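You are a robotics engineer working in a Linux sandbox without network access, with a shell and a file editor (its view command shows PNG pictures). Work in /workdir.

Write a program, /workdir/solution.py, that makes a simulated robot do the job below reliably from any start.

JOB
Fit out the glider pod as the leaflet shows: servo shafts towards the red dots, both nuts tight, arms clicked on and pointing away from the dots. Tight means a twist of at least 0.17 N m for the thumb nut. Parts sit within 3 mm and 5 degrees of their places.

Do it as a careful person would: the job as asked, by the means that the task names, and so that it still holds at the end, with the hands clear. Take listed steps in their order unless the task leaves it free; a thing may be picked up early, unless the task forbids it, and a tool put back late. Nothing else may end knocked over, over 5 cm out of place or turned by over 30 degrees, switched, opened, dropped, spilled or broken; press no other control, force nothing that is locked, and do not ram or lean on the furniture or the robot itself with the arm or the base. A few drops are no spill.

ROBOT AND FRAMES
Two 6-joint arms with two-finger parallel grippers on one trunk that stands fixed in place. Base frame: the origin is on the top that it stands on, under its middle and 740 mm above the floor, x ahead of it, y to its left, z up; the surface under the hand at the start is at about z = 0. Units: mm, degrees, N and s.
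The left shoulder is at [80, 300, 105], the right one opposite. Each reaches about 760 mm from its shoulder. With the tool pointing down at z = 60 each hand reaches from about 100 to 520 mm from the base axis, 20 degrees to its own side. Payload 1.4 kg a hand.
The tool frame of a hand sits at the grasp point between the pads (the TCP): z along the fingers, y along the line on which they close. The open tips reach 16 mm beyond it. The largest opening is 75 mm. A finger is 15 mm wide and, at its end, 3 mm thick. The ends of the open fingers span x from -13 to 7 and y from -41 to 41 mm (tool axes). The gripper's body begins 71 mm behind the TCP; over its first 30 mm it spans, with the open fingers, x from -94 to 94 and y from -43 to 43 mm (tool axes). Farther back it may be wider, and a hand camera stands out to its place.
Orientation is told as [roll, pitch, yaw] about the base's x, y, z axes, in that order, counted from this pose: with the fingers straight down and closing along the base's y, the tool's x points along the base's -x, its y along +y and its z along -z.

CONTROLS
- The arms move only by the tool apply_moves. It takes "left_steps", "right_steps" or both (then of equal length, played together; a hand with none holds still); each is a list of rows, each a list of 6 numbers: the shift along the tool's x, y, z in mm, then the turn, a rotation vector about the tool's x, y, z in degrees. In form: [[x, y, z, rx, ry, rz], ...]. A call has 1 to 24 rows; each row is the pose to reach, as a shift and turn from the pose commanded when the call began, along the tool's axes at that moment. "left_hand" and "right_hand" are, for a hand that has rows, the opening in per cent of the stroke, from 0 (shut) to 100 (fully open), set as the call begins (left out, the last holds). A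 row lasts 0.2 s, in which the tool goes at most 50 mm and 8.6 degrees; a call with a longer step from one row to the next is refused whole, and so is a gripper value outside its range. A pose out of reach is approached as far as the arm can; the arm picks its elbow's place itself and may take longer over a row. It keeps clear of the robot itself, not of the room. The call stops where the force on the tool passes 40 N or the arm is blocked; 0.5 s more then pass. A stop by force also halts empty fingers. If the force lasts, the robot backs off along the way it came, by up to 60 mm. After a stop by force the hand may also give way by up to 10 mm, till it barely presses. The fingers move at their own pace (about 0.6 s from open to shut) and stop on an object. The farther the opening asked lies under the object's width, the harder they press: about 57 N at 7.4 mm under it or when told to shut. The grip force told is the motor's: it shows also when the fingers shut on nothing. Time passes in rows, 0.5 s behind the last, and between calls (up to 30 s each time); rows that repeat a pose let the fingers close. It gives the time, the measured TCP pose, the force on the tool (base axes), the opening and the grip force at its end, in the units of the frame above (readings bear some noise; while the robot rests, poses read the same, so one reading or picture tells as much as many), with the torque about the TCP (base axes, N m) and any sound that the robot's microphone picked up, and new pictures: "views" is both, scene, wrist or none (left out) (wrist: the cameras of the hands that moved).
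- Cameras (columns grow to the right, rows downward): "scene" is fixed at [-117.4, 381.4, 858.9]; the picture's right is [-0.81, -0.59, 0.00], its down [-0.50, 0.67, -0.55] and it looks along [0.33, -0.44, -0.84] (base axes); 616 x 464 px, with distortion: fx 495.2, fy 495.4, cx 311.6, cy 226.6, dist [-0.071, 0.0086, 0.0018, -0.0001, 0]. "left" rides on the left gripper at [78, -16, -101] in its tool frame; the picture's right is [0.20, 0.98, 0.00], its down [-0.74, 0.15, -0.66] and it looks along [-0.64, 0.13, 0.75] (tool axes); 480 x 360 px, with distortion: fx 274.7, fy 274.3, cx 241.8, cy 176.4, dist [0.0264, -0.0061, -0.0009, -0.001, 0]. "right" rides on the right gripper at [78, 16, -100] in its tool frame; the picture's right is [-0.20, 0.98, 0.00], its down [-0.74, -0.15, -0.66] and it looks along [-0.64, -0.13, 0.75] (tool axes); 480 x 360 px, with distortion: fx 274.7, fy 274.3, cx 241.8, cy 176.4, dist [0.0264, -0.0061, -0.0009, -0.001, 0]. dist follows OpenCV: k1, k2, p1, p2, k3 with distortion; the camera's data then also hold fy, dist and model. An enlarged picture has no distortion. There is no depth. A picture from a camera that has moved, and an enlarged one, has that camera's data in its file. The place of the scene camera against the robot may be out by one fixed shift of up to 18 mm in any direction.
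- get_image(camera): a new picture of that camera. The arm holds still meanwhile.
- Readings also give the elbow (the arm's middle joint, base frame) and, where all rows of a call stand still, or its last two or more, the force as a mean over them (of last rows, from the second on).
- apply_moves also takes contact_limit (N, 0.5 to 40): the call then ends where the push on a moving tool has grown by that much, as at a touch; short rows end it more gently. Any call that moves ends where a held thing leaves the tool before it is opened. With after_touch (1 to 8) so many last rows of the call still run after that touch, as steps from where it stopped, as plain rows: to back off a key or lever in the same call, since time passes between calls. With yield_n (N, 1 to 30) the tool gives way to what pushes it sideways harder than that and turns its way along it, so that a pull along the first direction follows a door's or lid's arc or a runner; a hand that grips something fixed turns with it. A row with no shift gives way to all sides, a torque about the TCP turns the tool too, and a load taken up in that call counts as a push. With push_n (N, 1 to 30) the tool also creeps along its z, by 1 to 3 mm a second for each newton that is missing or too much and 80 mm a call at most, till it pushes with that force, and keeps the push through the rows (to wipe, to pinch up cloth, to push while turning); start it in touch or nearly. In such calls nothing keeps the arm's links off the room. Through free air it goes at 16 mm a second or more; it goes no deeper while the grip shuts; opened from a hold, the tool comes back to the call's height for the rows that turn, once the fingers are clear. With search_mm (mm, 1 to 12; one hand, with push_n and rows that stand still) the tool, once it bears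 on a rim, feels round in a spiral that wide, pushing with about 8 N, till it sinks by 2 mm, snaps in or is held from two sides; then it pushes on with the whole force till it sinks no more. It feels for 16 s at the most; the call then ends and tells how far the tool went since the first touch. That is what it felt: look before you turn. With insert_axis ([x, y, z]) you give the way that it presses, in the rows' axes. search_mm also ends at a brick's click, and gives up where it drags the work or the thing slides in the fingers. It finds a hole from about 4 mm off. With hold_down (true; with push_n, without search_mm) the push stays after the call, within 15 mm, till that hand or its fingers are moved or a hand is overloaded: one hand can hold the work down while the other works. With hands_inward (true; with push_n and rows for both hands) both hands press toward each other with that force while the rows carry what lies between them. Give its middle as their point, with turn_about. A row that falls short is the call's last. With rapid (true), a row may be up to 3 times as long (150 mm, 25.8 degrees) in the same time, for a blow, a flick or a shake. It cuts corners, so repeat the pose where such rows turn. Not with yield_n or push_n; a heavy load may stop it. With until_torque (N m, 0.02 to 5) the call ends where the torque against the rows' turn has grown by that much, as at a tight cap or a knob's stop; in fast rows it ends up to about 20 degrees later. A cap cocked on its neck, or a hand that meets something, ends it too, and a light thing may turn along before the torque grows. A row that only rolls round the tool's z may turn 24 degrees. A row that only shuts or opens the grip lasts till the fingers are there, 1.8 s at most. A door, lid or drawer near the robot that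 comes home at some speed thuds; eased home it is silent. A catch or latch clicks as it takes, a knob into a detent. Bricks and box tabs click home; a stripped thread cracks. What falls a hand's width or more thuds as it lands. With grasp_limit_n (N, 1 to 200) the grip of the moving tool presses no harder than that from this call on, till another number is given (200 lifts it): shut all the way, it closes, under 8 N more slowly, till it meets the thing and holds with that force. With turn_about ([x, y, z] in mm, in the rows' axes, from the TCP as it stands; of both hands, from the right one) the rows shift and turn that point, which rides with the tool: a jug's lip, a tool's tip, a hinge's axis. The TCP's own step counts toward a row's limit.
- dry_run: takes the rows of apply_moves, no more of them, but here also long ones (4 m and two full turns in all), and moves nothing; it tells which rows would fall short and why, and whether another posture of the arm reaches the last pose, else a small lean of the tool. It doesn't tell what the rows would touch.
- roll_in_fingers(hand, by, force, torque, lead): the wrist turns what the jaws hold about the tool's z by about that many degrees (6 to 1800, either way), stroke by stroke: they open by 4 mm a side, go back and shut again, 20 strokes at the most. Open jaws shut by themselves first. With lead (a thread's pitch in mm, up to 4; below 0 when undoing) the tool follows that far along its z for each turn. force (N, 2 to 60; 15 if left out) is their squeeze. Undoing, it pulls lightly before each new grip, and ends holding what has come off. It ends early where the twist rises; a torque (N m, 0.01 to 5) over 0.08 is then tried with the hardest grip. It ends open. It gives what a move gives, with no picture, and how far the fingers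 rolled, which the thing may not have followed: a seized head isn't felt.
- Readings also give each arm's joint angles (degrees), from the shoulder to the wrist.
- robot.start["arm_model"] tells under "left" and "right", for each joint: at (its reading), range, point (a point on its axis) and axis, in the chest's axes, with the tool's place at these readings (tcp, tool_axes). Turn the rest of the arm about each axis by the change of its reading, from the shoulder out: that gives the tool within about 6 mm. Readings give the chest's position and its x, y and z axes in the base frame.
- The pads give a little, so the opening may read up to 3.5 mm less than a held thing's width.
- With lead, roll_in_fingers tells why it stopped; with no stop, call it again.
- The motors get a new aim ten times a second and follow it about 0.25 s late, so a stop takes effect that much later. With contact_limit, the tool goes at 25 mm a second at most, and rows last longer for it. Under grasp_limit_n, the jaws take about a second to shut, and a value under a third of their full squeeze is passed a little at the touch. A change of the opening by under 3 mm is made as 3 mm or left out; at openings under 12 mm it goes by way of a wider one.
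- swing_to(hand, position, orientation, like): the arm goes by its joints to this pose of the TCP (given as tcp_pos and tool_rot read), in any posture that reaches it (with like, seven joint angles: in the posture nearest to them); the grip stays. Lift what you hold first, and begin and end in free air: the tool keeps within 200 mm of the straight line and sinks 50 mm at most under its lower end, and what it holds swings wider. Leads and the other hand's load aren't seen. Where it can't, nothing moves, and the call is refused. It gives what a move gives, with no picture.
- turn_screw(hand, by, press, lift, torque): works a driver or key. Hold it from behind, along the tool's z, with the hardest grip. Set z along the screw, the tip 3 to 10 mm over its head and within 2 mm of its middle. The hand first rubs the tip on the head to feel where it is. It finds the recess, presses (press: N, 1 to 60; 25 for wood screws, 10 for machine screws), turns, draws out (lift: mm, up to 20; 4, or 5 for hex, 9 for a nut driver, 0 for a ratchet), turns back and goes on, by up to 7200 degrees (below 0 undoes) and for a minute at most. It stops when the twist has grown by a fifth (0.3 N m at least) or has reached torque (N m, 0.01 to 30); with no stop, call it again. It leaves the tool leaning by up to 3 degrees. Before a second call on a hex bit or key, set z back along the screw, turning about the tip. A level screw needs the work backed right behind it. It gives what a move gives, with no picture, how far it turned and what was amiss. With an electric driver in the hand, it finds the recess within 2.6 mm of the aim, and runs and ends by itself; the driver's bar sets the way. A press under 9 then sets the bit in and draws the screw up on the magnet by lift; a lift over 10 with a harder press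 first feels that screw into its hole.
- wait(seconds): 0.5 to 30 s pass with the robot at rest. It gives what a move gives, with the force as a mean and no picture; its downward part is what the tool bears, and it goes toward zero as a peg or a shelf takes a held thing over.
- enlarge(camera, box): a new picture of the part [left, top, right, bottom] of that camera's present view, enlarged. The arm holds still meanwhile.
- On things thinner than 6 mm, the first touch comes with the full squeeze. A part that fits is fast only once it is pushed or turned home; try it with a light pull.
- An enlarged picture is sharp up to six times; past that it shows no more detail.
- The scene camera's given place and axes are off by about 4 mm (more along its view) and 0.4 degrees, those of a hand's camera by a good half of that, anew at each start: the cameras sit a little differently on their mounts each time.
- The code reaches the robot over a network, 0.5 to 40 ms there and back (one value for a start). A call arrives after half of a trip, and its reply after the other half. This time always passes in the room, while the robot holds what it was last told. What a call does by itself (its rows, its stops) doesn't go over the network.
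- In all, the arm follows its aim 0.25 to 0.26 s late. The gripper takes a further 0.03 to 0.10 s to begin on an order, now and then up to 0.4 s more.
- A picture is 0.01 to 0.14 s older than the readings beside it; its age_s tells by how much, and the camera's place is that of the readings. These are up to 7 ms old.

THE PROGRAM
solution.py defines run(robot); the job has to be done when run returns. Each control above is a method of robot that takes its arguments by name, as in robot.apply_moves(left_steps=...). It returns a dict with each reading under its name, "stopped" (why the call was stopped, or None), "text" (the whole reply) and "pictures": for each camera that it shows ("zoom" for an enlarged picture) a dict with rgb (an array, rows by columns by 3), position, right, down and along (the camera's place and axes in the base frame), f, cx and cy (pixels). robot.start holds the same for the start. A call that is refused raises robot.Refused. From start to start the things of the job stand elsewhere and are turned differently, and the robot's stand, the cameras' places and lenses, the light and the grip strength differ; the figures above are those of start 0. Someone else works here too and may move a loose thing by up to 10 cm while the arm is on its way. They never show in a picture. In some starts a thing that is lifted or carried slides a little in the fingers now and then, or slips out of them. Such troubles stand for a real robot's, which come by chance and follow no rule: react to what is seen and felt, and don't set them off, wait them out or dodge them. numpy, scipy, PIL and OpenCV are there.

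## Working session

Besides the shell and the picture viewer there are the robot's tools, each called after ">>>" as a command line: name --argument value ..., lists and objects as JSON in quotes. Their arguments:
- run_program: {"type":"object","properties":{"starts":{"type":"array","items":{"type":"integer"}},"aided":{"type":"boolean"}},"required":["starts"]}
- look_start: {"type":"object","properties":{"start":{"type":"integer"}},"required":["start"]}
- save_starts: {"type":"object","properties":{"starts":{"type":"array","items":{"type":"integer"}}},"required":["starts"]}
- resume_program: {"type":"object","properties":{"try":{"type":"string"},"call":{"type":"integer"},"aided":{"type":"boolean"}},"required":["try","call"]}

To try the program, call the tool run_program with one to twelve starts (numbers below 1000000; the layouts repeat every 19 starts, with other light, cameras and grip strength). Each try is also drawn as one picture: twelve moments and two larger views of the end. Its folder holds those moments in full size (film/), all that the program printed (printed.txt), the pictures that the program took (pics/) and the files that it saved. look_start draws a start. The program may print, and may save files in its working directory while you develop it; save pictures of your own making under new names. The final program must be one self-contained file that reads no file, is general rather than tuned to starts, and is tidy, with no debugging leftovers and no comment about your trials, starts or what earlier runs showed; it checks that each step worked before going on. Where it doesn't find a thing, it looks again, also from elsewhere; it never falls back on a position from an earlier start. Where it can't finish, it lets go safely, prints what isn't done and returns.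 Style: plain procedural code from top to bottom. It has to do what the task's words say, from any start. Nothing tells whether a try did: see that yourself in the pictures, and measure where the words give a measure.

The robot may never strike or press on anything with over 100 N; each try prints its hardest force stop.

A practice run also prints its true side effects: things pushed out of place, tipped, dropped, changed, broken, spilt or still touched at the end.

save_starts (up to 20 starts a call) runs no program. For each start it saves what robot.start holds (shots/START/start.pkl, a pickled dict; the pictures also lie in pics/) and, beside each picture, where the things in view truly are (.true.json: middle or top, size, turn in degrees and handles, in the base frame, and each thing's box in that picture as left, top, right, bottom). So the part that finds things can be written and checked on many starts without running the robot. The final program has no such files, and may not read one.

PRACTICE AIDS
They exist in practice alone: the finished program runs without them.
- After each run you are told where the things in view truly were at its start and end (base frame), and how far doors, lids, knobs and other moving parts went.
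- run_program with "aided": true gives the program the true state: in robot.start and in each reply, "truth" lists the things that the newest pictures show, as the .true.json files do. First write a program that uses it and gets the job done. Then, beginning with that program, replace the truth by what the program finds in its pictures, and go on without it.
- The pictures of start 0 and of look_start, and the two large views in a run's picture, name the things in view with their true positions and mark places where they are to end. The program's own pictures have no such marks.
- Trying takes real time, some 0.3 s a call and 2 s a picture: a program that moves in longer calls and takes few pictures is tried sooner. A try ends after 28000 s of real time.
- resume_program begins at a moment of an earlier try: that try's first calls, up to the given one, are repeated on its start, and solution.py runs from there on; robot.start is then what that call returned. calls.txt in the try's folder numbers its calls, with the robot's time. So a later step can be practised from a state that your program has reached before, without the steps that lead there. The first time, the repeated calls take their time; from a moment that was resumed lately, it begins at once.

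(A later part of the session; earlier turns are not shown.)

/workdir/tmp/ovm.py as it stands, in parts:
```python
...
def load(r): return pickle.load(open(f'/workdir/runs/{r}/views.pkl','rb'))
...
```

```bash
cd /workdir && awk '/WAY #661/,/WAY #997/' runs/052_start277/log.txt | grep -v "^    v[0-9]* \(relocate\|find_again\)" | cut -c1-190 | head -150
```

```text
WAY #661 arm right 11.60 24 True o30 [ 403.1  -132.56   17.48] 1.22 
  #667 near True [ 26.5  11.8 109.2  38.1  99.3  24.5] [-1.02 -0.43 -2.16  0.11 -0.51  0.07] F [4.1 2.9 1.2] M [-0.05  0.06 -0.06] w 30.00 0.10 t 982.10
    shut dz -1.19 [ 0.13 -1.09  1.89] 11.30
    v102 find_held sh 0.69 69 [-0.97 -0.28 -0.   -0.   -0.    0.02]
    v102 find_held sh 0.74 74 [ 0.42  0.15 -2.47 -0.03 -0.16 -0.11]
    v102 find_held sh 0.73 73 [ 0.56  0.12 -2.45 -0.2   0.32  0.13]
    v102 find_held sh 0.50 50 [-5.04 -2.51  5.29  0.07 -3.83 -1.12]
  #677 pick True  F [ 0.5  0.6 -0.7] M [ 0.03  0.01 -0.04] w 11.30 53.50 t 988.10
  low 62 62 62 62 31 31 31 31 31 31 31 31 31 31 31 31 31 31 63 70 77 83 89 89 89 89
    v103 find_held sh 0.68 68 [-0.02  0.07 -0.   -0.   -0.   -0.16]
    v103 find_held sh 0.71 71 [ 1.31  0.43 -2.2  -0.03  0.02  0.11]
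    v103 find_held sh 0.72 72 [ 1.4   0.44 -2.35 -0.25  0.02  0.22]
    v103 find_held sh 0.40 40 [-2.87 -1.64  5.39  0.    1.25 -3.37]
    v104 find_held sh 0.66 66 [-0.01  0.   -0.   -0.   -0.    0.01]
    v104 find_held sh 0.74 74 [ 0.94  0.3  -2.01 -0.03 -0.94  0.19]
    v104 find_held sh 0.74 74 [ 1.05  0.31 -2.14 -0.23 -0.81  0.32]
    v104 find_held sh 0.49 49 [-3.85 -2.45  6.74  0.14  0.61 -0.41]
    v105 find_held sh 0.67 67 [ 0.    0.04 -0.   -0.   -0.   -0.2 ]
    v105 find_held sh 0.73 73 [ 1.29  0.41 -2.71 -0.03 -1.09  0.19]
    v105 find_held sh 0.68 68 [ 1.2   0.44 -3.02 -0.04 -1.98  0.19]
    v105 find_held sh 0.52 52 [-4.   -2.44  6.9   0.01  0.13 -0.41]
  #692 lined True [-0.11 -0.33  0.98  0.18 -0.09  0.11] F [ 0.   0.9 -0.7] M [ 0.    0.01 -0.01] w 11.30 53.00 t 1000.50
  #694 enter True [ 0.55  0.14  1.25  0.45 -0.38  0.12] F [0.7 2.  2.2] M [-0.08  0.03 -0.03] w 11.30 53.20 t 1003.10
  #695 push 14  [ 1.45  0.2  -0.4   1.81 -1.76  0.44] F [-0.3  0.9 10. ] M [-0.02 -0.04 -0.02] w 11.30 53.30 t 1005.20
  #696 push 20  [ 2.    0.26 -1.78  2.88 -3.05  0.66] F [-1.9 -1.  17.6] M [-0.07 -0.04 -0.06] w 11.30 53.20 t 1007.30
  #697 apply_moves   the right tool went since the first touch: [0.1, 0.0, 0.2]
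  #697 push 8 {'search_mm': 3} [ 2.49 -0.41 -1.18  2.97 -2.98 -0.1 ] F [-4.9 -7.5  8.9] M [ 0.06 -0.06  0.05] w 11.30 53.20 t 1024.20
  #698 push 23  [ 2.21  0.37 -2.53  4.64 -3.69  0.82] F [-3.5 -3.6 19.2] M [-0.12  0.01 -0.07] w 11.30 52.80 t 1026.30
  #712 click False [ 1.44 -2.43 13.13  1.35 -0.78  0.62] F [0.6 3.1 0.8] M [-0.02 -0.01 -0.01] w 11.30 52.90 t 1040.30
  low 89 89 89 83 83 77 70 47 14 14 14 15
    v106 find_held sh 0.67 67 [-0.14 -0.08 -0.   -0.   -0.    0.65]
    v106 find_held sh 0.69 69 [ 0.35  0.05 -1.06  0.   -0.45  0.8 ]
    v106 find_held sh 0.70 70 [ 0.42  0.07 -1.16  0.05 -0.39  0.77]
    v106 find_held sh 0.45 45 [-4.35 -2.49  6.54  0.24 -1.1   0.2 ]
  #727 put True at [167. 113.   0.]  F [1.  1.6 0. ] M [ 0.01  0.01 -0.02] w 23.00 0.30 t 1053.80
    lie search 3 arm (0, -16, 0) sh 0.98 at [165. 111.   2.]
    lie examine 3 arm (0, -16, 0) sh 1.00 at [165. 111.   2.]
  around [('battery', 389, 195, 3), ('arm', 297, -135, 18), ('arm~', 165, 111, 2)]
CK 759
WAY #773 arm right 11.60 24 True o30 [165.46 111.05   1.57] 74.00 TURN
  #775 near True [ 75.1   9.1 123.    7.9  90.6   2.3] [-2.12  0.59 -0.08  0.08 -0.17  0.11] F [0.7 0.3 0.3] M [-0.05  0.02  0.03] w 30.00 0.10 t 1111.80
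    tumbled v114 True [-0.54  0.17 -0.42]
    shut dz 1.14 [-0.4   0.14  0.29] 10.90
    v115 find_held sh 0.50 50 [ 0.57 -0.    0.   -0.   -0.   -0.69]
    v115 find_held sh 0.55 55 [-1.44 -0.47  2.8  -0.02 -1.22 -1.31]
    v115 find_held sh 0.55 55 [-1.82 -0.57  3.36 -0.25 -1.49 -1.31]
    v115 find_held sh 0.24 24 [-1.17 -1.23  1.03  0.33  0.33 -0.74]
  #785 pick True  F [ 0.5  0.4 -1.2] M [ 0.02 -0.03  0.03] w 10.90 53.50 t 1117.90
  low 14 14 14 27 69 77 83 83 89 89 89 89
    v116 find_held sh 0.53 53 [-0.07 -0.25  0.    0.    0.    0.33]
    v116 find_held sh 0.55 55 [-2.47 -0.23  2.09  0.   -4.31 -1.54]
    v116 find_held sh 0.55 55 [-2.71 -0.29  2.43 -0.07 -4.55 -1.56]
    v116 find_held sh 0.32 32 [ 0.69 -0.67 -1.29  0.12  0.52 -0.16]
    v117 find_held sh 0.52 52 [ 0.08 -0.09  0.    0.    0.    0.47]
    v117 find_held sh 0.59 59 [-2.22 -0.62  4.4   0.01  1.09 -0.3 ]
    v117 find_held sh 0.56 56 [-2.53  0.15  2.22 -0.06 -4.89 -2.57]
    v117 find_held sh 0.32 32 [-0.24 -0.73  0.79 -0.13  0.76 -0.9 ]
    v118 find_held sh 0.49 49 [-0.    0.19  0.    0.    0.   -1.05]
    v118 find_held sh 0.61 61 [-2.24 -0.46  4.37  0.01  1.13 -1.05]
    v118 find_held sh 0.52 52 [-2.44  0.61  0.58 -0.1  -7.65 -3.6 ]
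    v118 find_held sh 0.34 34 [-0.65 -0.67  1.14  0.04 -1.29 -2.73]
    v119 find_held sh 0.52 52 [-0.03 -0.06  0.    0.   -0.    0.41]
    v119 find_held sh 0.61 61 [-1.84 -0.67  4.12  0.01  2.32  0.58]
    v119 find_held sh 0.59 59 [-1.98 -0.71  4.43  0.06  2.55  0.56]
    v119 find_held sh 0.38 38 [-2.31 -0.97  3.46  0.17 -1.81 -5.48]
    v120 find_held sh 0.54 54 [-0.02  0.05  0.    0.    0.   -0.23]
    v120 find_held sh 0.61 61 [-1.97 -0.55  4.04  0.01  1.35 -0.31]
    v120 find_held sh 0.61 61 [-2.23 -0.58  4.4   0.03  1.12 -0.45]
    v120 find_held sh 0.30 30 [-2.42 -1.12  3.9  -0.04 -1.16 -3.38]
    v121 find_held sh 0.54 54 [-0.    0.01  0.    0.    0.   -0.12]
    v121 find_held sh 0.63 63 [-1.96 -0.64  3.82  0.02  0.75  0.17]
    v121 find_held sh 0.52 52 [-2.33  0.47  0.7  -0.25 -7.27 -2.96]
    v121 find_held sh 0.36 36 [-0.28 -0.64  0.36 -0.   -0.2  -1.54]
  #811 lined True [ 1.67 -0.45  0.56 -0.15 -0.26 -0.01] F [-0.3 -0.4  0.3] M [0.01 0.01 0.01] w 10.90 52.90 t 1133.50
  #813 push 8  [ 1.89 -0.28  4.18  1.1  -1.06 -0.05] F [-0.8  0.8  6.3] M [-0.02  0.06 -0.04] w 10.90 52.70 t 1137.20
    v122 find_held sh 0.47 47 [-0.04 -0.14  0.    0.    0.    0.66]
    v122 find_held sh 0.61 61 [-2.35 -0.72  4.64  0.02  1.22  0.01]
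    v122 find_held sh 0.62 62 [-2.63 -0.77  5.09  0.17  1.14 -0.11]
    v122 find_held sh 0.36 36 [ 0.72  0.04 -1.32 -0.07  0.2  -2.86]
    v123 find_held sh 0.62 62 [ 0.02 -0.02  0.    0.    0.    0.25]
    v123 find_held sh 0.62 62 [ 0.06 -0.07  0.1   0.01  0.99  0.53]
    v123 find_held sh 0.47 47 [-0.6  -1.04  3.47  0.5  11.    4.21]
    v123 find_held sh 0.44 44 [-4.24 -2.37  6.69  0.43 -5.17 -1.54]
    v124 find_held sh 0.59 59 [-0.01 -0.08  0.    0.    0.    0.28]
    v124 find_held sh 0.62 62 [-0.46 -0.18  0.76 -0.    0.01  0.17]
    v124 find_held sh 0.55 55 [ 0.09  0.39 -1.31 -0.21 -4.65 -1.43]
    v124 find_held sh 0.38 38 [-2.2  -1.79  3.35  0.37 -4.51  0.64]
    v125 find_held sh 0.61 61 [-0.01  0.02  0.    0.   -0.   -0.08]
    v125 find_held sh 0.61 61 [-0.53 -0.09  0.87  0.   -0.18 -0.21]
    v125 find_held sh 0.61 61 [-0.57 -0.12  0.91 -0.01 -0.24 -0.12]
    v125 find_held sh 0.31 31 [-0.06 -0.66 -0.23  0.01 -3.76 -2.02]
  #835 lined True [-0.05  0.48  2.22  0.23 -0.08 -0.22] F [0.6 0.7 0.8] M [0.03 0.05 0.02] w 10.90 52.80 t 1150.20
  #837 push 8  [ 1.2   1.22  1.59  1.65 -1.28 -0.15] F [0.2 2.  6.6] M [-0.04  0.   -0.04] w 10.90 52.80 t 1153.90
  #840 enter True [ 1.37  1.1   1.66  1.38 -1.18 -0.18] F [-1.7 -1.9  2.6] M [ 0.   -0.02 -0.01] w 10.90 52.50 t 1156.60
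  #841 push 14  [ 1.73  1.1   0.5   2.25 -2.38 -0.04] F [-0.7  1.6 12.5] M [-0.13 -0.05 -0.05] w 10.90 52.30 t 1158.80
  #842 push 20  [ 1.52  1.51 -0.4   3.37 -3.69  0.16] F [-2.7 -2.7 16.3] M [-0.14 -0.08 -0.07] w 10.90 53.10 t 1160.90
  #843 apply_moves   the right tool went since the first touch: [0.3, 0.1, -0.1]
  #843 push 8 {'search_mm': 3} [ 2.11  1.49  0.27  4.56 -4.46 -0.79] F [-1.6 -1.1 10.8] M [-0.08 -0.13  0.02] w 10.90 53.00 t 1177.60
  #844 push 23  [ 1.84  2.42 -0.82  5.98 -5.58  0.12] F [-3.7 -2.8 19.5] M [-0.15 -0.09 -0.07] w 10.90 53.10 t 1179.70
  #859 click False [ 1.63  1.59 14.23  2.79 -2.   -0.18] F [-2.4 -5.6 -2.6] M [ 0.04  0.   -0.01] w 10.90 53.00 t 1194.60
  low 89 89 89 83 83 83 70 41 14 14 14 9
    v126 find_held sh 0.58 58 [ 0.15 -0.07  0.    0.   -0.    0.58]
    v126 find_held sh 0.62 62 [-1.5  -0.53  2.54  0.03 -1.26  0.37]
    v126 find_held sh 0.53 53 [ 0.57 -0.19  0.72 -0.03 12.73  3.12]
    v126 find_held sh 0.44 44 [-5.3  -1.96  4.87  0.55  3.32  0.57]
  #873 put True at [167. 113.   0.]  F [-0.4  0.1 -1.2] M [-0.01 -0.03  0.03] w 23.80 0.10 t 1206.90
    lie search 3 arm (0, -16, 0) sh 1.00 at [166. 109.   2.]
    lie examine 3 arm (0, -16, 0) sh 1.00 at [166. 110.   2.]
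  around [('battery', 389, 195, 3), ('arm', 297, -135, 18), ('arm~', 166, 110, 2)]
CK 905
WAY #918 arm right 11.60 24 True o30 [165.62 109.96   1.57] 75.00 TURN
  #920 near True [ 74.2   9.2 123.6   7.3  89.    0.6] [-1.64 -0.06 -2.41  0.05 -0.27  0.05] F [ 0.3 -0.1  1.7] M [-0.04  0.02  0.01] w 30.80 0.20 t 1263.80
    tumbled v134 True [-1.45  1.    2.22]
    shut dz 0.40 [-1.1   0.27  0.27] 11.30
    v135 find_held sh 0.53 53 [ 0.88 -0.53  0.    0.   -0.    0.93]
    v135 find_held sh 0.54 54 [-0.92 -0.82  2.01  0.02 -2.67  0.1 ]
    v135 find_held sh 0.66 66 [ 0.52 -0.19 -2.22 -0.04  3.19  1.95]
    v135 find_held sh 0.42 42 [-5.22 -1.71  4.05  0.03 -0.56 -1.27]
  #930 pick True  F [ 1.4  0.4 -0.7] M [0.02 0.   0.02] w 11.30 52.90 t 1269.70
  low 14 14 14 27 69 76 83 83 89 89 89 89
    v136 find_held sh 0.57 57 [ 0.01 -0.07  0.    0.   -0.    0.13]
    v136 find_held sh 0.57 57 [-1.39 -0.3   1.83  0.01 -1.47 -0.45]
    v136 find_held sh 0.55 55 [-0.34 -0.88  4.39  0.06 12.21  2.51]
    v136 find_held sh 0.35 35 [-1.68 -1.51  0.88  0.29 -6.8   1.3 ]
    v137 find_held sh 0.57 57 [ 0.04  0.01  0.    0.   -0.   -0.28]
    v137 find_held sh 0.61 61 [-1.24 -0.26  1.67 -0.   -1.26 -0.45]
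    v137 find_held sh 0.48 48 [-0.14 -0.66  4.17  0.15  9.02  1.24]
    v137 find_held sh 0.37 37 [-1.35 -0.6   1.26  0.16 -9.13 -4.83]
    v138 find_held sh 0.54 54 [-0.01  0.03  0.    0.   -0.   -0.08]
    v138 find_held sh 0.57 57 [-1.4  -0.22  1.87  0.   -1.23 -0.51]
    v138 find_held sh 0.56 56 [-1.58  0.25 -0.8  -0.14 -7.83 -1.54]
    v138 find_held sh 0.45 45 [-5.95 -2.05  7.78  0.23 -8.82 -4.69]
    v139 find_held sh 0.58 58 [ 0.    0.04  0.    0.   -0.   -0.12]
    v139 find_held sh 0.60 60 [-1.04 -0.22  1.51  0.   -0.71 -0.24]
    v139 find_held sh 0.48 48 [-0.66 -0.86  4.48  0.35  8.04  1.74]
    v139 find_held sh 0.41 41 [ -2.64  -0.93   1.99  -0.1  -10.95  -4.96]
    v140 find_held sh 0.61 61 [ 0.   -0.05  0.    0.   -0.    0.14]
    v140 find_held sh 0.58 58 [-1.14 -0.28  1.62  0.01 -0.87 -0.14]
    v140 find_held sh 0.53 53 [-0.67 -0.88  4.48  0.34  7.96  1.71]
    v140 find_held sh 0.45 45 [ -4.71  -1.69   5.37   0.13 -12.62  -5.35]
    v141 find_held sh 0.58 58 [ 0.   -0.01  0.    0.   -0.    0.05]
    v141 find_held sh 0.61 61 [-1.35 -0.28  1.73  0.01 -1.45 -0.24]
    v141 find_held sh 0.61 61 [-1.54 -0.37  1.93  0.06 -1.78 -0.12]
    v141 find_held sh 0.40 40 [ -5.95  -2.36   7.72   0.7  -10.03  -3.09]
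  #956 lined True [ 0.43 -0.51  0.43  0.36 -0.16 -0.12] F [ 0.8  1.3 -0.1] M [-0.01  0.03 -0.01] w 11.30 53.00 t 1285.20
  #958 enter True [ 0.2  -0.47 -0.64  0.55 -0.35 -0.14] F [1.9 3.1 1.2] M [-0.06  0.07  0.01] w 11.30 52.90 t 1287.80
  #959 push 14  [ 1.41 -0.25 -2.31  2.29 -2.   -0.07] F [ 1.6  1.7 11.8] M [-0.04  0.06  0.01] w 11.30 52.80 t 1289.90
  #960 apply_moves   heard: snap
  #960 push 20  [ 1.14 -0.48 -4.1   3.46 -3.38  0.19] F [-3.6 -1.9 16.7] M [-0.11  0.06 -0.07] w 11.30 52.90 t 1292.00
  #971 click True [ 1.73 -0.87 -2.5   1.2  -1.72  0.23] F [-3.1 -5.   2. ] M [ 0.01 -0.08 -0.03] w 11.30 52.40 t 1302.40
```

```bash
cd /workdir && awk '/WAY #953/,/END/' runs/052_start278/log.txt | grep -v "^    v[0-9]* \(relocate\|find_held\|in_place\)" | cut -c1-190 | head -120; cat tmp/t14.py
```

```text
WAY #953 arm left 11.60 24 True o30 [ 352.52 -164.06   15.27] 1.47 
    v115 find_again sh 0.96 91 [ 0.64 -0.64 -1.25 -0.    0.01 -0.28]
    v115 find_again sh 0.95 90 [ 0.66 -0.63 -1.26 -0.    0.01 -0.27]
  #959 near True [ 62.2  53.5  41.7  67.4 110.2  61.6] [ 1.29  1.23  3.2  -0.32 -0.08  0.14] F [-4.9  9.5 -2.7] M [-0.08  0.01 -0.1 ] w 30.90 0.00 t 1164.10
    v116 find_again sh 0.93 93 [ 0.42  1.3  -0.38 -0.    0.01  0.14]
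    v116 find_again sh 0.93 93 [ 0.4   1.3  -0.36 -0.    0.01  0.12]
    v116 find_again sh 0.93 93 [ 1.55  0.28 -0.95 -0.    0.01 -0.1 ]
  #964   off [ 62.1  53.   46.   63.7 109.9  61.6] [ 2.15  0.53  3.94 -0.3   0.22  0.14] F [ 0.4 -4.6  1.8] M [ 0.02 -0.01  0.01] w 30.90 0.10 t 1167.20
    shut dz -4.48 [2.39 0.72 4.41] 11.20
  #967   off [ 62.1  52.8  46.2  63.7 110.   61.9] [ 1.89  0.8   3.08 -0.33  0.09 -0.12] F [ 1.9 -2.4 -0.3] M [0.06 0.03 0.  ] w 30.30 0.10 t 1169.90
    shut dz -3.58 [1.89 0.65 3.26] 11.20
  #970   off [ 62.1  52.2  45.1  64.3 110.   61.9] [-3.31 -1.57 -5.82  0.65 -0.39 -0.51] F [-2.6  5.9 -2.2] M [-0.06  0.   -0.04] w 30.30 0.10 t 1172.70
  #971 pick False  F [-2.5  5.5 -1.5] M [-0.03  0.    0.03] w 30.30 0.00 t 1174.00
  around [('battery', 500, -84, 1), ('arm', 354, -163, 14)]
CK 988
WAY #988 arm left 11.60 24 True o30 [ 353.57 -163.38   13.65] 1.33 
    v120 find_again sh 0.90 84 [-0.89 -1.43  0.41 -0.    0.   -0.82]
    v120 find_again sh 0.90 84 [-0.9  -1.43  0.42 -0.    0.   -0.84]
  #993 near True [ 62.2  53.5  40.6  68.2 109.9  60.9] [-0.69  0.7  -1.82 -0.14  0.08  0.04] F [-0.5  1.8  0.1] M [-0.05  0.   -0.01] w 30.60 0.00 t 1199.20
    v121 find_again sh 0.93 93 [-0.08  0.95 -0.71 -0.    0.01  0.21]
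    v121 find_again sh 0.93 93 [-0.06  0.96 -0.72 -0.    0.01  0.24]
    v121 find_again sh 0.93 93 [ 1.65  0.28 -1.12 -0.    0.01 -0.1 ]
  #997   off [ 62.2  53.5  43.9  65.1 110.   60.9] [ 0.61 -0.9   3.22 -0.22 -0.    0.34] F [  6.5 -12.8   2. ] M [0.   0.11 0.02] w 30.60 0.10 t 1201.50
    shut dz -2.74 [2.45 0.4  2.78] 11.20
    shut dz -1.56 [0.75 0.33 1.25] 11.20
  #1006 pick True  F [-0.2 -0.4 -1.1] M [-0.03 -0.04 -0.02] w 11.20 60.30 t 1208.20
  low 48 48 48 47 29 31 31 31 31 31 31 31 31 31 32 32 32 31 70 75 87 87 88 89 89 88 89
  #1017 lined False [-0.44  0.3   3.83  0.17  0.21  0.05] F [ 0.3 -0.8  0.1] M [-0.02  0.01 -0.01] w 11.20 60.30 t 1218.90
  #1017 enter False [-0.44  0.3  10.33  0.17  0.21  0.05] F [ 0.3 -0.8  0.1] M [-0.02  0.01 -0.01] w 11.20 60.30 t 1218.90
  low 89 88 87 81 76 69 56 24 14 14 14 9
    v126 find_again sh 0.54 54 [-5.56 -0.92  4.09 -0.   -0.    0.98]
    v126 find_again sh 0.55 55 [-5.72 -0.93  4.16 -0.   -0.    1.03]
  #1030 put False at [408. 143.   0.]  F [ 0.4  0.1 -1. ] M [0.04 0.   0.01] w 23.10 0.20 t 1230.80
    lie search 3 arm (0, -16, 0) sh 0.98 at [407. 142.   2.]
    lie examine 3 arm (0, -16, 0) sh 0.98 at [407. 142.   2.]
  around [('battery', 500, -84, 1), ('arm~', 407, 142, 2)]
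CK 1062
WAY #1062 arm left 11.60 0 True o30 [406.94 141.87   1.57] -71.00 TURN
  #1065 near True [ 21.6  16.1 104.6  43.6  77.  -48. ] [-1.39  0.44 -2.49 -0.24 -0.08  0.06] F [ 0.2 -0.5  0.5] M [0.01 0.03 0.03] w 30.90 0.00 t 1277.70
    tumbled v133 True [ 1.57  1.24 -0.52]
    shut dz -0.73 [ 1.16 -0.58  2.04] 11.20
    shut dz -1.72 [1.25 0.28 1.78] 11.20
    shut dz -0.59 [0.02 0.59 0.25] 11.20
  #1081 pick True  F [-0.7 -0.2 -1.3] M [-0.01  0.    0.03] w 11.20 59.70 t 1289.10
  low 14 14 24 27 74 77 82 88 88 88 89
  #1095 lined True [-0.1   0.15  1.82 -0.05 -0.14  0.05] F [0.9 0.6 1.3] M [-0.02 -0.03  0.01] w 11.20 59.70 t 1299.70
  #1097 push 8  [ 0.09 -0.18  2.09 -0.14 -0.25  0.04] F [ 2.2 -0.9  9.3] M [0.15 0.12 0.  ] w 11.20 60.00 t 1303.60
  #1121 lined True [-0.11  0.23 -0.39  0.05  0.11 -0.42] F [-2.1  0.8 -0.1] M [0.04 0.01 0.04] w 11.20 59.90 t 1317.40
  #1125 enter True [ 1.94  0.04 -0.19  0.08 -0.29 -0.44] F [-0.3  0.  -0.2] M [-0.02 -0.06 -0.01] w 11.20 60.20 t 1321.50
  #1126 push 14  [ 1.96 -0.73 -1.77 -0.58 -0.73 -0.47] F [ 2.4 -2.  12.7] M [0.18 0.16 0.01] w 11.20 60.40 t 1323.60
  #1127 apply_moves   heard: snap
  #1127 push 20  [ 2.05 -1.08 -3.92 -1.16 -1.26 -0.61] F [ 1.1  1.5 20.9] M [ 0.35  0.23 -0.02] w 11.20 60.00 t 1325.80
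  #1132 click True [ 1.96 -1.01 -2.42 -0.79 -0.84 -0.58] F [-5.2  4.3  1.5] M [-0.02 -0.07  0.  ] w 11.20 60.40 t 1331.30
  in_place True [ 0.05 -0.12  0.4   0.01  0.03  0.94]
CK 1137
WAY #1137 battery left 52 24 True o71 [499.56 -84.43   0.63] 28.52 
  #1140 near True [ 39.9  57.5  34.   60.3  79.7 -19.3] [-0.54  0.41 -1.01  0.09  0.17  0.13] F [-3.4  3.7 -0.7] M [ 0.03 -0.01  0.01] w 71.10 0.20 t 1341.70
    v144 find_again sh 1.00 96 [ 1.77 -4.83 -0.69  0.01  0.    0.18]
    v144 find_again sh 1.00 96 [ 1.77 -4.83 -0.69  0.01  0.    0.18]
    v144 find_again sh 1.00 96 [ 0.14 -0.13 -0.05  0.01  0.    0.25]
  #1143 near False [ 39.9  57.5  34.   60.3  79.7 -19.3] [ 3.41 -1.46 -3.84  0.21  0.07  0.39] F [-5.2  3.  -1.4] M [-0.03 -0.03  0.01] w 71.10 0.10 t 1342.80
  #1143 pick False  F [-5.2  3.  -1.4] M [-0.03 -0.03  0.01] w 71.10 0.10 t 1342.80
    lie search 3 battery up sh 0.69 at [501. -83.   0.]
    lie examine 3 battery up sh 0.79 at [502. -84.   0.]
    v148 examine sh 0.61 88 [-0.49  1.14  0.89  0.01  0.01  0.85]
    v148 examine sh 0.61 88 [ 0.49 -1.14  0.89 -0.01 -0.01  0.85]
  around [('battery', 501, -84, 1)]
CK 1177
WAY #1177 battery left 52 24 True o71 [501.14 -83.54   0.89] 28.85 
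    v151 find_again sh 0.65 62 [ 2.08  0.94  0.37  0.   -0.    0.45]
    v151 find_again sh 1.00 96 [ 2.08 -4.69  0.56  0.01 -0.    0.04]
    v151 find_again sh 1.00 96 [ 0.18 -0.13 -0.03  0.   -0.    0.17]
  #1181 near False [ 39.6  52.8  31.   63.4  79.6 -18.5] [-16.48  -3.72 -54.51  -1.31  -4.09   0.18] F [ 3.5 -2.8  2.3] M [0.06 0.04 0.02] w 70.70 0.00 t 1387.00
  #1181 pick False  F [ 3.5 -2.8  2.3] M [0.06 0.04 0.02] w 70.70 0.00 t 1387.00
    lie search 3 battery up sh 0.68 at [501. -83.   0.]
    lie examine 3 battery up sh 0.79 at [502. -84.   0.]
    v155 examine sh 0.61 88 [-1.48 -0.03  0.27  0.01 -0.   -0.01]
    v155 examine sh 0.61 88 [ 1.48  0.03  0.27 -0.01  0.   -0.01]
  around [('battery', 501, -85, 0)]
CK 1214
WAY #1214 battery left 52 24 True o71 [500.58 -84.87   0.27] 28.99 
    v158 find_again sh 0.66 63 [2.96 1.02 0.78 0.   0.   0.85]
    v158 find_again sh 1.00 96 [ 2.98 -4.53  0.9   0.01 -0.   -0.09]
    v158 find_again sh 1.00 96 [ 0.13 -0.09 -0.01  0.01 -0.    0.  ]
    v158 find_again sh 1.00 96 [ 0.11 -0.08  0.    0.01 -0.   -0.07]
  #1219 near False [ 39.4  53.   29.6  64.1  79.8 -18.5] [-17.44  -1.69 -59.02  -1.64  -4.39   0.23] F [-3.5  1.1 -2.4] M [-0.02 -0.04 -0.03] w 71.10 0.10 t 1431.60
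  #1219 pick False  F [-3.5  1.1 -2.4] M [-0.02 -0.04 -0.03] w 71.10 0.10 t 1431.60
    lie search 3 battery up sh 0.69 at [501. -83.   0.]
    lie examine 3 battery up sh 0.79 at [502. -84.   0.]
    v162 examine sh 0.72 104 [-0.6  -0.99 -0.7   0.01  0.   -0.16]
    v162 examine sh 0.73 105 [ 0.6   0.99 -0.7  -0.01 -0.   -0.15]
  around [('battery', 501, -85, -1)]
CK 1252
WAY #1252 battery right 29 34 False o48 [501.49 -84.84  -0.7 ] -151.15 
  #1255 near True [28.4 26.6 91.5 26.2 90.1  2.5] [-1.98  0.92 -2.   -0.16 -0.29  0.24] F [6.5 2.4 0.8] M [-0.02  0.15  0.07] w 48.30 0.10 t 1481.00
    v165 find_again sh 0.10 10 [ 2.13 -0.82 -0.74 -0.    0.   -6.52]
    v165 find_again sh 0.10 10 [ 0.03  2.61 -2.14 -0.   -0.   -0.93]
  #1258 pick False  F [1.2 0.9 0.7] M [-0.02  0.04  0.02] w 48.30 0.20 t 1482.00
  around [('battery?', 776, -99, 1), ('battery', 456, -2, 0)]
CK 1274
WAY #1274 battery left 29 0 True o48 [455.82  -2.46   0.32] 28.50 
    v169 find_again sh 0.94 90 [ 0.71 -1.   -0.26  0.    0.   -0.43]
    v169 find_again sh 0.92 88 [ 0.7  -1.01 -0.3   0.    0.   -0.42]
    v169 find_again sh 0.92 88 [ 0.21 -0.22  0.35  0.    0.   -0.12]
  #1282 near True [  41.9   42.5   61.1   71.2   88.7 -110. ] [-0.1  -0.07 -0.17  0.09  0.3   0.18] F [ 0.  -0.7  1.1] M [0.03 0.05 0.  ] w 47.60 0.00 t 1517.60
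    v170 find_again sh 1.00 96 [ 0.88  0.93 -1.24 -0.   -0.    0.27]
    v170 find_again sh 1.00 96 [ 0.89  0.93 -1.24 -0.   -0.    0.26]
    shut dz -2.64 [-0.57 -0.9   2.73] 28.20
    shut dz 0.55 [ 0.25  0.21 -0.  ] 28.20
  #1295 pick True  F [-0.4  0.  -1.9] M [-0.01 -0.03 -0.02] w 28.20 60.30 t 1527.50
  low 30 30 31 31 31 31 31 31 31 31 31 31 14 14 14 14 14 59 59 70 70 70 70 70 70 70
  #1310 lined True [-0.48  0.    1.53  0.3  -0.08 -0.03] F [-0.1  0.7 -1. ] M [0.   0.01 0.03] w 28.20 59.30 t 1540.20
  #1312 enter True [-0.78 -1.14 -0.19  0.4  -0.2  -0.04] F [0.1 0.  2.5] M [-0.11  0.02  0.01] w 28.20 59.70 t 1543.60
  in_place True [ 0.3  -0.47  0.46  0.01  0.03  0.2 ]
CK 1317
  in_place True [-0.16 -0.14  1.38  0.42 -0.5   0.17]
  in_place True [-0.03  0.11 -0.09 -0.02 -0.02  0.01]
  in_place True [-0.02  0.02  0.02  0.   -0.01  0.  ]
  in_place True [ 0.02 -0.01  0.46  0.    0.02  1.29]
  in_place True [ 0.03 -0.12  0.48  0.01  0.04  0.77]
import glob,re,numpy as np,collections,sys
np.set_printoptions(precision=1,suppress=True,linewidth=220)
def vec(l): return np.array(re.search(r'\[([^\]]*)\]',l.split('}')[-1])[1].split(),float)
R=[]
for d in sorted(glob.glob('/workdir/runs/0[3-9][0-9]_start*')):
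    if d.split('/')[-1][:3] not in sys.argv[2:]: continue
    cur=None
    for l in open(d+'/log.txt'):
        if l.startswith('WAY'):
            w=l.split();cur=dict(d=d[-12:],kind=w[2],hand=w[3][0],lean=int(w[5]),lined=0,click=None,yaw=None,pos=vec(l),snapf=None,fit=w[6]=='True',lx=None,ex=None);R.append(cur)
        elif cur:
            if ' lined ' in l: cur['lined']+=1;cur['lx']=vec(l)
            if re.search(r'#\d+ (push|enter)',l) and cur['ex'] is None: cur['ex']=vec(l)
            if re.search(r'#\d+ click',l): cur['click']='True' in l
            if l.strip().startswith('in_place') and cur['yaw'] is None: cur['yaw']=vec(l)[5]
for lean in (-24,-12,0,12,24,34):
    A=[r for r in R if r['kind']==sys.argv[1] and r['lean']==lean and r['lined']]
    if not A: continue
    dx=np.array([r['ex'][:2]-r['lx'][:2] for r in A if r['ex'] is not None and r['lined']==1])
    print(lean,len(A),'re',sum(r['lined']>1 for r in A),'noclick',sum(r['click'] is False for r in A),'drift',dx.mean(0),dx.std(0),'yaw>1.5',[(r['d'],r['yaw']) for r in A if r['yaw'] and abs(r['yaw'])>1.5])
```

```bash
cd /workdir && python - <<'E'
import pickle,glob
f=sorted(glob.glob('shots/*/start.pkl'))[0]
s=pickle.load(open(f,'rb'));print(s['text'][-900:])
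E
grep -rh "stops so far" runs/*/printed.txt runs/*/log.txt 2>/dev/null | sort | uniq -c | sort -rn | head -5 | cut -c1-300; grep -h "STOP" runs/0[45]*/log.txt | sed 's/#[0-9]* //' | cut -c1-110 | sort | uniq -c | sort -rn | head; OMP_NUM_THREADS=1 python tmp/t14.py arm 047 049 050 052
```

```text
t: 0.0
left_tcp_pos: [397.2, 297.4, 113.5]
left_tool_rot: [-0.1, 1.3, 0.0]
left_ft_force: [-0.7, -0.6, 0.3]
left_moment: [0.02, -0.02, 0.0]
left_gripper_width: 75.0
left_grasp_force: 0.1
left_joint angles: [0.3, 25.8, 0.0, 75.7, 79.9, 89.9, 0.4]
left_elbow: [195.0, 298.9, 343.1]
right_tcp_pos: [398.6, -297.2, 120.3]
right_tool_rot: [0.2, 1.6, 0.2]
right_ft_force: [-0.5, -0.9, -0.4]
right_moment: [-0.01, -0.05, -0.01]
right_gripper_width: 75.0
right_grasp_force: 0.1
right_joint angles: [0.4, 26.4, 0.0, 73.3, 81.9, 89.8, 0.1]
right_elbow: [197.1, -298.9, 342.1]
chest position: [-0.2, 0.0, 105.0]
chest axes: [[1.0, 0.0, 0.0], [0.0, 1.0, 0.0], [0.0, 0.0, 1.0]]
      1   #704 apply_moves   stops so far: 1, the hardest at 41 N
      1   #701 wait   stops so far: 1, the hardest at 41 N
      1   #700 apply_moves   stops so far: 1, the hardest at 41 N
      1   #699 apply_moves   stops so far: 1, the hardest at 41 N
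      1   #698 apply_moves   stops so far: 1, the hardest at 41 N
     52   apply_moves STOP stopped in row 3 (right hand): the torque grew by the amount asked; the commanded pose is n
     40   apply_moves STOP stopped in row 2 (right hand): the torque grew by the amount asked; the commanded pose is n
     32   apply_moves STOP stopped in row 3 (left hand): the torque grew by the amount asked; the commanded pose is no
     21   apply_moves STOP stopped in row 4 (right hand): the torque grew by the amount asked; the commanded pose is n
     11   apply_moves STOP stopped in row 2 (left hand): the torque grew by the amount asked; the commanded pose is no
     10   apply_moves STOP stopped in row 4 (left hand): the torque grew by the amount asked; the commanded pose is no
      4   apply_moves STOP stopped in row 5 (right hand): the torque grew by the amount asked; the commanded pose is n
      3   apply_moves STOP stopped in row 6 (left hand): the torque grew by the amount asked; the commanded pose is no
      3   apply_moves STOP stopped in row 23 (right hand): the torque grew by the amount asked; the commanded pose is 
      3   apply_moves STOP stopped in row 23 (left hand): the torque grew by the amount asked; the commanded pose is n
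-12 5 re 0 noclick 0 drift [-0.2  0.5] [1.2 0.5] yaw>1.5 [('049_start231', np.float64(-2.56)), ('049_start243', np.float64(-2.52)), ('050_start250', np.float64(-2.23)), ('052_start269', np.float64(-1.86))]
0 101 re 4 noclick 0 drift [ 0.2 -0.1] [0.5 0.5] yaw>1.5 [('047_start220', np.float64(1.89)), ('047_start222', np.float64(-1.75)), ('047_start227', np.float64(1.89)), ('049_start232', np.float64(1.58)), ('049_start232', np.float64(1.8)), ('049_start233', np.float64(1.52)), ('049_start233', np.float64(2.09)), ('049_start233', np.float64(2.23)), ('049_start235', np.float64(1.87)), ('049_start236', np.float64(-1.8)), ('050_start248', np.float64(1.6)), ('050_start252', np.float64(1.83)), ('050_start254', np.float64(1.53)), ('050_start257', np.float64(1.76)), ('052_start261', np.float64(-2.46)), ('052_start270', np.float64(1.54)), ('052_start271', np.float64(2.44)), ('052_start272', np.float64(2.25)), ('052_start272', np.float64(2.49)), ('052_start273', np.float64(1.87))]
12 24 re 4 noclick 0 drift [ 0.6 -0.5] [0.6 0.5] yaw>1.5 [('047_start219', np.float64(1.92)), ('047_start229', np.float64(2.26)), ('049_start240', np.float64(2.1)), ('050_start253', np.float64(1.9)), ('050_start257', np.float64(1.57)), ('052_start275', np.float64(1.78)), ('052_start278', np.float64(2.02))]
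24 11 re 2 noclick 2 drift [ 0.7 -0. ] [0.6 0.6] yaw>1.5 []
34 4 re 1 noclick 3 drift [ 3.4 -0.3] [2.6 1.3] yaw>1.5 []
```

```bash
cd /workdir && grep -H "STOP" runs/0[2-5]*/log.txt | grep -i "force\|blocked" | cut -c1-230 | tail -12
```

```text
runs/037_start148/log.txt:  #683 apply_moves STOP stopped in row 17 (left hand): the arm was blocked (arm near the robot's body); the commanded pose is now the measured one stopped in row 17 (left hand): the arm was blocked (arm n
runs/037_start148/log.txt:  #850 apply_moves STOP stopped in row 5 (left hand): the force on the tool passed its limit at 43 N (the readings are from after the stop); the commanded pose is now the measured one stopped in row 5 (le
runs/037_start148/log.txt:  #887 apply_moves STOP stopped in row 17 (left hand): the arm was blocked (arm near the robot's body); the commanded pose is now the measured one stopped in row 17 (left hand): the arm was blocked (arm n
runs/037_start148/log.txt:  #960 apply_moves STOP stopped in row 19 (left hand): the arm was blocked (arm near the robot's body); the commanded pose is now the measured one stopped in row 19 (left hand): the arm was blocked (arm n
runs/037_start148/log.txt:  #1076 apply_moves STOP stopped in row 17 (left hand): the arm was blocked (arm near the robot's body); the commanded pose is now the measured one stopped in row 17 (left hand): the arm was blocked (arm 
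runs/037_start148/log.txt:  #1136 apply_moves STOP stopped in row 18 (left hand): the arm was blocked (arm near the robot's body); the commanded pose is now the measured one stopped in row 18 (left hand): the arm was blocked (arm 
runs/040_start239/log.txt:  #704 apply_moves STOP stopped in row 9 (left hand): the force on the tool passed its limit at 45 N (the readings are from after the stop); the commanded pose is now the measured one stopped in row 9 (le
runs/047_start223/log.txt:  #839 apply_moves STOP stopped in row 1 (right hand): the force on the tool passed its limit at 48 N (the readings are from after the stop); the commanded pose is now the measured one stopped in row 1 (r
runs/047_start223/log.txt:  #944 apply_moves STOP stopped in row 3 (right hand): the force on the tool passed its limit at 40 N (the readings are from after the stop); the commanded pose is now the measured one stopped in row 3 (r
runs/047_start223/log.txt:  #1018 apply_moves STOP stopped in row 3 (right hand): the force on the tool passed its limit at 40 N (the readings are from after the stop); the commanded pose is now the measured one stopped in row 3 (
runs/047_start223/log.txt:  #1053 apply_moves STOP stopped in row 1 (right hand): the force on the tool passed its limit at 49 N (the readings are from after the stop); the commanded pose is now the measured one stopped in row 1 (
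runs/047_start223/log.txt:  #1207 apply_moves STOP stopped in row 1 (right hand): the force on the tool passed its limit at 49 N (the readings are from after the stop); the commanded pose is now the measured one stopped in row 1 (
```

```bash
cd /workdir && cat > solution.py <<'E'
def run(robot):
    print([l for l in robot.start["text"].splitlines() if l.startswith(("t:", "stop", "heard")) or "tcp_pos" in l or "ft_force" in l])
E
```

```text
(no output)
```

>>> resume_program --try "051_start261" --call 590

```text
start 261: the program ran to its end; ended at 682 s after 0 calls; force stops 1, the hardest at 40 N; side effects: none; picture: runs/053_start261/film.png
truly, at the start (base frame, mm): standard servo middle [294.0, 269.0, 23.0], turned -69.0 degrees; standard servo middle [349.0, -248.0, 23.0], turned 105.0 degrees; clamp frame middle [314.0, -85.0, 18.0], turned -90.0 degrees; receiver battery middle [405.0, 218.0, 15.0], turned 173.0 degrees; servo arm middle [182.0, -243.0, 21.0], turned -90.0 degrees; servo arm middle [234.0, -243.0, 21.0], turned -90.0 degrees; servo arm middle [286.0, -243.0, 21.0], turned -90.0 degrees; thumb nut middle [227.0, -306.0, 15.0], turned 144.0 degrees; top spar middle [294.0, 343.0, 15.0], turned 0.0 degrees; top spar middle [294.0, 374.0, 15.0], turned 0.0 degrees; trailing edge strip middle [294.0, 405.0, 18.0], turned 0.0 degrees; leading edge strip middle [294.0, 436.0, 20.0], turned 0.0 degrees; slotted spar middle [294.0, 467.0, 19.0], turned 0.0 degrees; slotted spar middle [294.0, 498.0, 19.0], turned 0.0 degrees; glider leaflet middle [538.0, -63.0, 133.0], turned -90.0 degrees; locating rod middle [401.0, 625.0, 23.0], turned -90.0 degrees
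truly, at the end (base frame, mm): standard servo middle [185.0, -45.0, 53.0], turned -90.0 degrees; standard servo middle [185.0, 0.0, 53.0], turned -90.0 degrees; clamp frame middle [185.0, 0.0, 60.0], turned -90.0 degrees; receiver battery middle [405.0, 218.0, 15.0], turned 173.0 degrees; servo arm middle [182.0, -243.0, 21.0], turned -90.0 degrees; servo arm middle [234.0, -243.0, 21.0], turned -90.0 degrees; servo arm middle [286.0, -243.0, 21.0], turned -90.0 degrees; thumb nut middle [185.0, -90.0, 69.0], turned -119.0 degrees; top spar middle [294.0, 374.0, 15.0], turned 0.0 degrees; trailing edge strip middle [294.0, 405.0, 18.0], turned 0.0 degrees; top spar middle [294.0, 343.0, 15.0], turned 0.0 degrees; leading edge strip middle [294.0, 436.0, 20.0], turned 0.0 degrees; slotted spar middle [294.0, 467.0, 19.0], turned 0.0 degrees; slotted spar middle [294.0, 498.0, 19.0], turned 0.0 degrees; wing joiner rod middle [367.0, 625.0, 24.0], turned -90.0 degrees; locating rod middle [401.0, 625.0, 23.0], turned -90.0 degrees
['t: 681.6', 'left_tcp_pos: [232.0, 372.8, 142.8]', 'left_ft_force: [0.4, -0.2, 0.4]', 'right_tcp_pos: [224.4, -387.6, 147.4]', 'right_ft_force: [1.2, 0.0, 1.4]', 'stops so far: 1, the hardest at 40 N']
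```

>>> resume_program --try "051_start261" --call 424

```text
start 261: the program ran to its end; ended at 399 s after 0 calls; force stops 1, the hardest at 40 N; side effects: pod nut is still touched; picture: runs/054_start261/film.png
truly, at the start (base frame, mm): standard servo middle [294.0, 269.0, 23.0], turned -69.0 degrees; standard servo middle [349.0, -248.0, 23.0], turned 105.0 degrees; clamp frame middle [314.0, -85.0, 18.0], turned -90.0 degrees; receiver battery middle [405.0, 218.0, 15.0], turned 173.0 degrees; servo arm middle [182.0, -243.0, 21.0], turned -90.0 degrees; servo arm middle [234.0, -243.0, 21.0], turned -90.0 degrees; servo arm middle [286.0, -243.0, 21.0], turned -90.0 degrees; thumb nut middle [227.0, -306.0, 15.0], turned 144.0 degrees; top spar middle [294.0, 343.0, 15.0], turned 0.0 degrees; top spar middle [294.0, 374.0, 15.0], turned 0.0 degrees; trailing edge strip middle [294.0, 405.0, 18.0], turned 0.0 degrees; leading edge strip middle [294.0, 436.0, 20.0], turned 0.0 degrees; slotted spar middle [294.0, 467.0, 19.0], turned 0.0 degrees; slotted spar middle [294.0, 498.0, 19.0], turned 0.0 degrees; glider leaflet middle [538.0, -63.0, 133.0], turned -90.0 degrees; locating rod middle [401.0, 625.0, 23.0], turned -90.0 degrees
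truly, at the end (base frame, mm): standard servo middle [185.0, -45.0, 53.0], turned -90.0 degrees; standard servo middle [185.0, 45.0, 53.0], turned -90.0 degrees; standard servo middle [185.0, 0.0, 53.0], turned -90.0 degrees; clamp frame middle [185.0, 0.0, 61.0], turned -90.0 degrees; receiver battery middle [405.0, 218.0, 15.0], turned 173.0 degrees; servo arm middle [182.0, -243.0, 21.0], turned -90.0 degrees; servo arm middle [234.0, -243.0, 21.0], turned -90.0 degrees; thumb nut middle [208.0, -176.0, 7.0], turned 38.0 degrees; thumb nut middle [186.0, -89.0, 93.0], turned -84.0 degrees; top spar middle [294.0, 374.0, 15.0], turned 0.0 degrees; trailing edge strip middle [294.0, 405.0, 18.0], turned 0.0 degrees; top spar middle [294.0, 343.0, 15.0], turned 0.0 degrees; leading edge strip middle [294.0, 436.0, 20.0], turned 0.0 degrees; slotted spar middle [294.0, 467.0, 19.0], turned 0.0 degrees; slotted spar middle [294.0, 498.0, 19.0], turned 0.0 degrees; wing joiner rod middle [367.0, 625.0, 24.0], turned -90.0 degrees
[]
```

```bash
cd /workdir && sed -n '405,440p;520,592p' runs/051_start261/calls.txt | grep -v "dry_run\|get_image\|enlarge" | awk '{printf "%s:%s%s ", $1,$2,substr($4,1,1)}'
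```

```text
405:382.0w 408:383.8a 409:384.8w 412:385.8a 413:386.7a 414:387.6a 415:388.9a 416:389.9w 420:395.6a 421:397.7a 422:398.4a 423:399.4w 426:400.2a 427:401.2w 430:402.1a 431:403.1w 434:405.0a 435:405.9a 436:406.7a 437:407.6a 438:411.0a 439:412.3a 440:413.2a 520:619.3a 521:620.3a 522:621.7a 523:623.0a 524:624.3a 525:625.6a 526:627.0a 527:628.3a 528:629.6a 529:630.9a 530:632.2a 531:633.5a 532:634.8a 533:636.4a 534:637.3a 535:638.8a 536:639.8w 539:645.4a 540:646.3a 542:648.0a 562:652.1a 563:653.1w 566:655.0a 567:656.0w 570:657.0a 571:658.1a 572:659.6a 573:660.9a 574:661.9w 578:667.4a 579:668.1a 580:669.1w 583:670.4a 584:671.9a 585:672.8a 586:674.3a 587:675.4w 590:681.6a 591:687.5a 592:688.8a 
```

>>> resume_program --try "051_start261" --call 277

```text
start 261: the program ran to its end; ended at 323 s after 0 calls; force stops 0; side effects: none; picture: runs/055_start261/film.png
truly, at the start (base frame, mm): standard servo middle [294.0, 269.0, 23.0], turned -69.0 degrees; standard servo middle [349.0, -248.0, 23.0], turned 105.0 degrees; clamp frame middle [314.0, -85.0, 18.0], turned -90.0 degrees; receiver battery middle [405.0, 218.0, 15.0], turned 173.0 degrees; servo arm middle [182.0, -243.0, 21.0], turned -90.0 degrees; servo arm middle [234.0, -243.0, 21.0], turned -90.0 degrees; servo arm middle [286.0, -243.0, 21.0], turned -90.0 degrees; thumb nut middle [227.0, -306.0, 15.0], turned 144.0 degrees; top spar middle [294.0, 343.0, 15.0], turned 0.0 degrees; top spar middle [294.0, 374.0, 15.0], turned 0.0 degrees; trailing edge strip middle [294.0, 405.0, 18.0], turned 0.0 degrees; leading edge strip middle [294.0, 436.0, 20.0], turned 0.0 degrees; slotted spar middle [294.0, 467.0, 19.0], turned 0.0 degrees; slotted spar middle [294.0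, 498.0, 19.0], turned 0.0 degrees; glider leaflet middle [538.0, -63.0, 133.0], turned -90.0 degrees; locating rod middle [401.0, 625.0, 23.0], turned -90.0 degrees
truly, at the end (base frame, mm): standard servo middle [185.0, -45.0, 53.0], turned -90.0 degrees; standard servo middle [185.0, 45.0, 53.0], turned -90.0 degrees; standard servo middle [185.0, 0.0, 53.0], turned -90.0 degrees; clamp frame middle [314.0, -85.0, 18.0], turned -90.0 degrees; receiver battery middle [405.0, 218.0, 15.0], turned 173.0 degrees; servo arm middle [182.0, -243.0, 21.0], turned -90.0 degrees; servo arm middle [234.0, -243.0, 21.0], turned -90.0 degrees; servo arm middle [286.0, -243.0, 21.0], turned -90.0 degrees; thumb nut middle [227.0, -306.0, 15.0], turned 144.0 degrees; top spar middle [294.0, 343.0, 15.0], turned 0.0 degrees; top spar middle [294.0, 374.0, 15.0], turned 0.0 degrees; glider leaflet middle [538.0, -63.0, 133.0], turned -90.0 degrees; trailing edge strip middle [294.0, 405.0, 18.0], turned 0.0 degrees; leading edge strip middle [294.0, 436.0, 20.0], turned 0.0 degrees; slotted spar middle [294.0, 467.0, 19.0], turned 0.0 degrees
['t: 322.9', 'left_tcp_pos: [189.1, 46.9, 101.2]', 'left_ft_force: [0.1, -0.2, -0.6]', 'right_tcp_pos: [222.9, -389.4, 144.4]', 'right_ft_force: [0.9, -0.1, 0.9]']
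```

```bash
cd /workdir && sed -n '1,420p' runs/051_start261/calls.txt | grep -v "dry_run\|get_image\|enlarge" | awk '{printf "%s:%s%s ", $1,$2,substr($4,1,1)}'
```

```text
1:1.6a 2:2.6w 5:6.3a 6:7.3w 9:9.7a 10:10.7w 13:13.1a 14:15.7a 15:16.7w 17:20.4a 18:21.4w 20:23.8a 21:24.8w 23:26.5a 24:27.5w 26:31.3a 27:32.3w 29:37.6a 30:38.6w 32:43.6a 33:44.6w 35:46.5a 36:47.6w 38:52.9a 39:54.9a 40:55.9w 43:59.2a 44:60.2w 47:62.6a 48:63.6w 51:66.2a 52:67.2w 54:71.0a 55:72.0w 57:74.3a 58:75.3w 60:77.0a 61:78.0w 63:81.8a 64:82.8w 66:88.2a 67:89.2w 69:94.1a 70:95.1w 72:97.1a 73:98.1w 75:103.4a 76:110.1a 77:111.1w 79:113.3a 80:114.3w 82:118.3a 83:119.3w 85:122.2a 86:123.2w 88:125.3a 89:126.3w 91:129.0a 92:130.0w 94:134.0a 95:135.0w 97:140.9a 98:141.8a 99:145.7a 100:146.7w 102:149.3a 103:150.3w 105:154.6a 106:155.6w 108:158.6a 109:159.6w 111:162.2a 112:163.2w 114:165.8a 115:166.8w 117:170.6a 118:171.6w 120:177.4a 121:178.7a 122:190.0a 126:191.4a 129:192.8a 131:194.2a 135:195.6a 137:196.9a 142:199.7a 143:200.7w 146:202.2a 147:203.2w 150:204.4a 151:205.4a 152:206.7a 153:208.2a 154:209.2w 158:214.7a 159:217.8a 160:218.6a 161:219.6w 164:220.4a 165:221.4w 168:222.2a 169:223.2w 172:224.1a 173:225.1w 176:225.9a 177:226.9w 180:227.7a 181:228.8w 184:232.2a 185:233.1a 186:234.0a 187:235.7a 188:236.7w 191:241.4a 192:244.3a 193:245.3w 196:246.7a 197:247.7w 200:248.9a 201:249.9a 202:250.8a 203:252.3a 204:253.3w 208:258.8a 209:261.1a 210:262.1a 211:263.1w 214:263.9a 215:264.9w 218:265.7a 219:266.7w 222:270.3a 223:271.2a 224:271.9a 225:272.8a 226:273.8a 227:275.5a 228:276.5w 231:282.1a 232:286.6a 233:290.6a 234:291.6w 237:293.1a 238:294.1w 241:295.4a 242:296.3a 243:297.2a 244:298.8a 245:299.8w 249:305.2a 250:306.0a 251:307.0w 254:307.8a 255:308.8w 258:309.6a 259:310.6w 262:311.4a 263:312.4w 266:313.2a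 267:314.2w 270:315.1a 271:316.1w 274:319.3a 275:320.2a 276:321.1a 277:322.9a 278:323.9w 281:327.3a 282:333.2a 283:334.1a 284:335.1w 287:337.0a 288:338.0w 291:339.1a 292:340.2a 293:341.7a 294:342.8a 295:343.8w 299:347.5a 300:349.4a 301:350.4w 304:352.4a 305:353.4w 308:354.2a 309:355.2w 312:356.2a 313:357.2w 316:359.8a 317:360.9a 318:361.9a 319:362.8a 320:364.1a 321:365.1w 324:366.4a 325:367.3a 387:374.5a 388:375.4a 389:376.8a 404:380.9a 405:382.0w 408:383.8a 409:384.8w 412:385.8a 413:386.7a 414:387.6a 415:388.9a 416:389.9w 420:395.6a 
```

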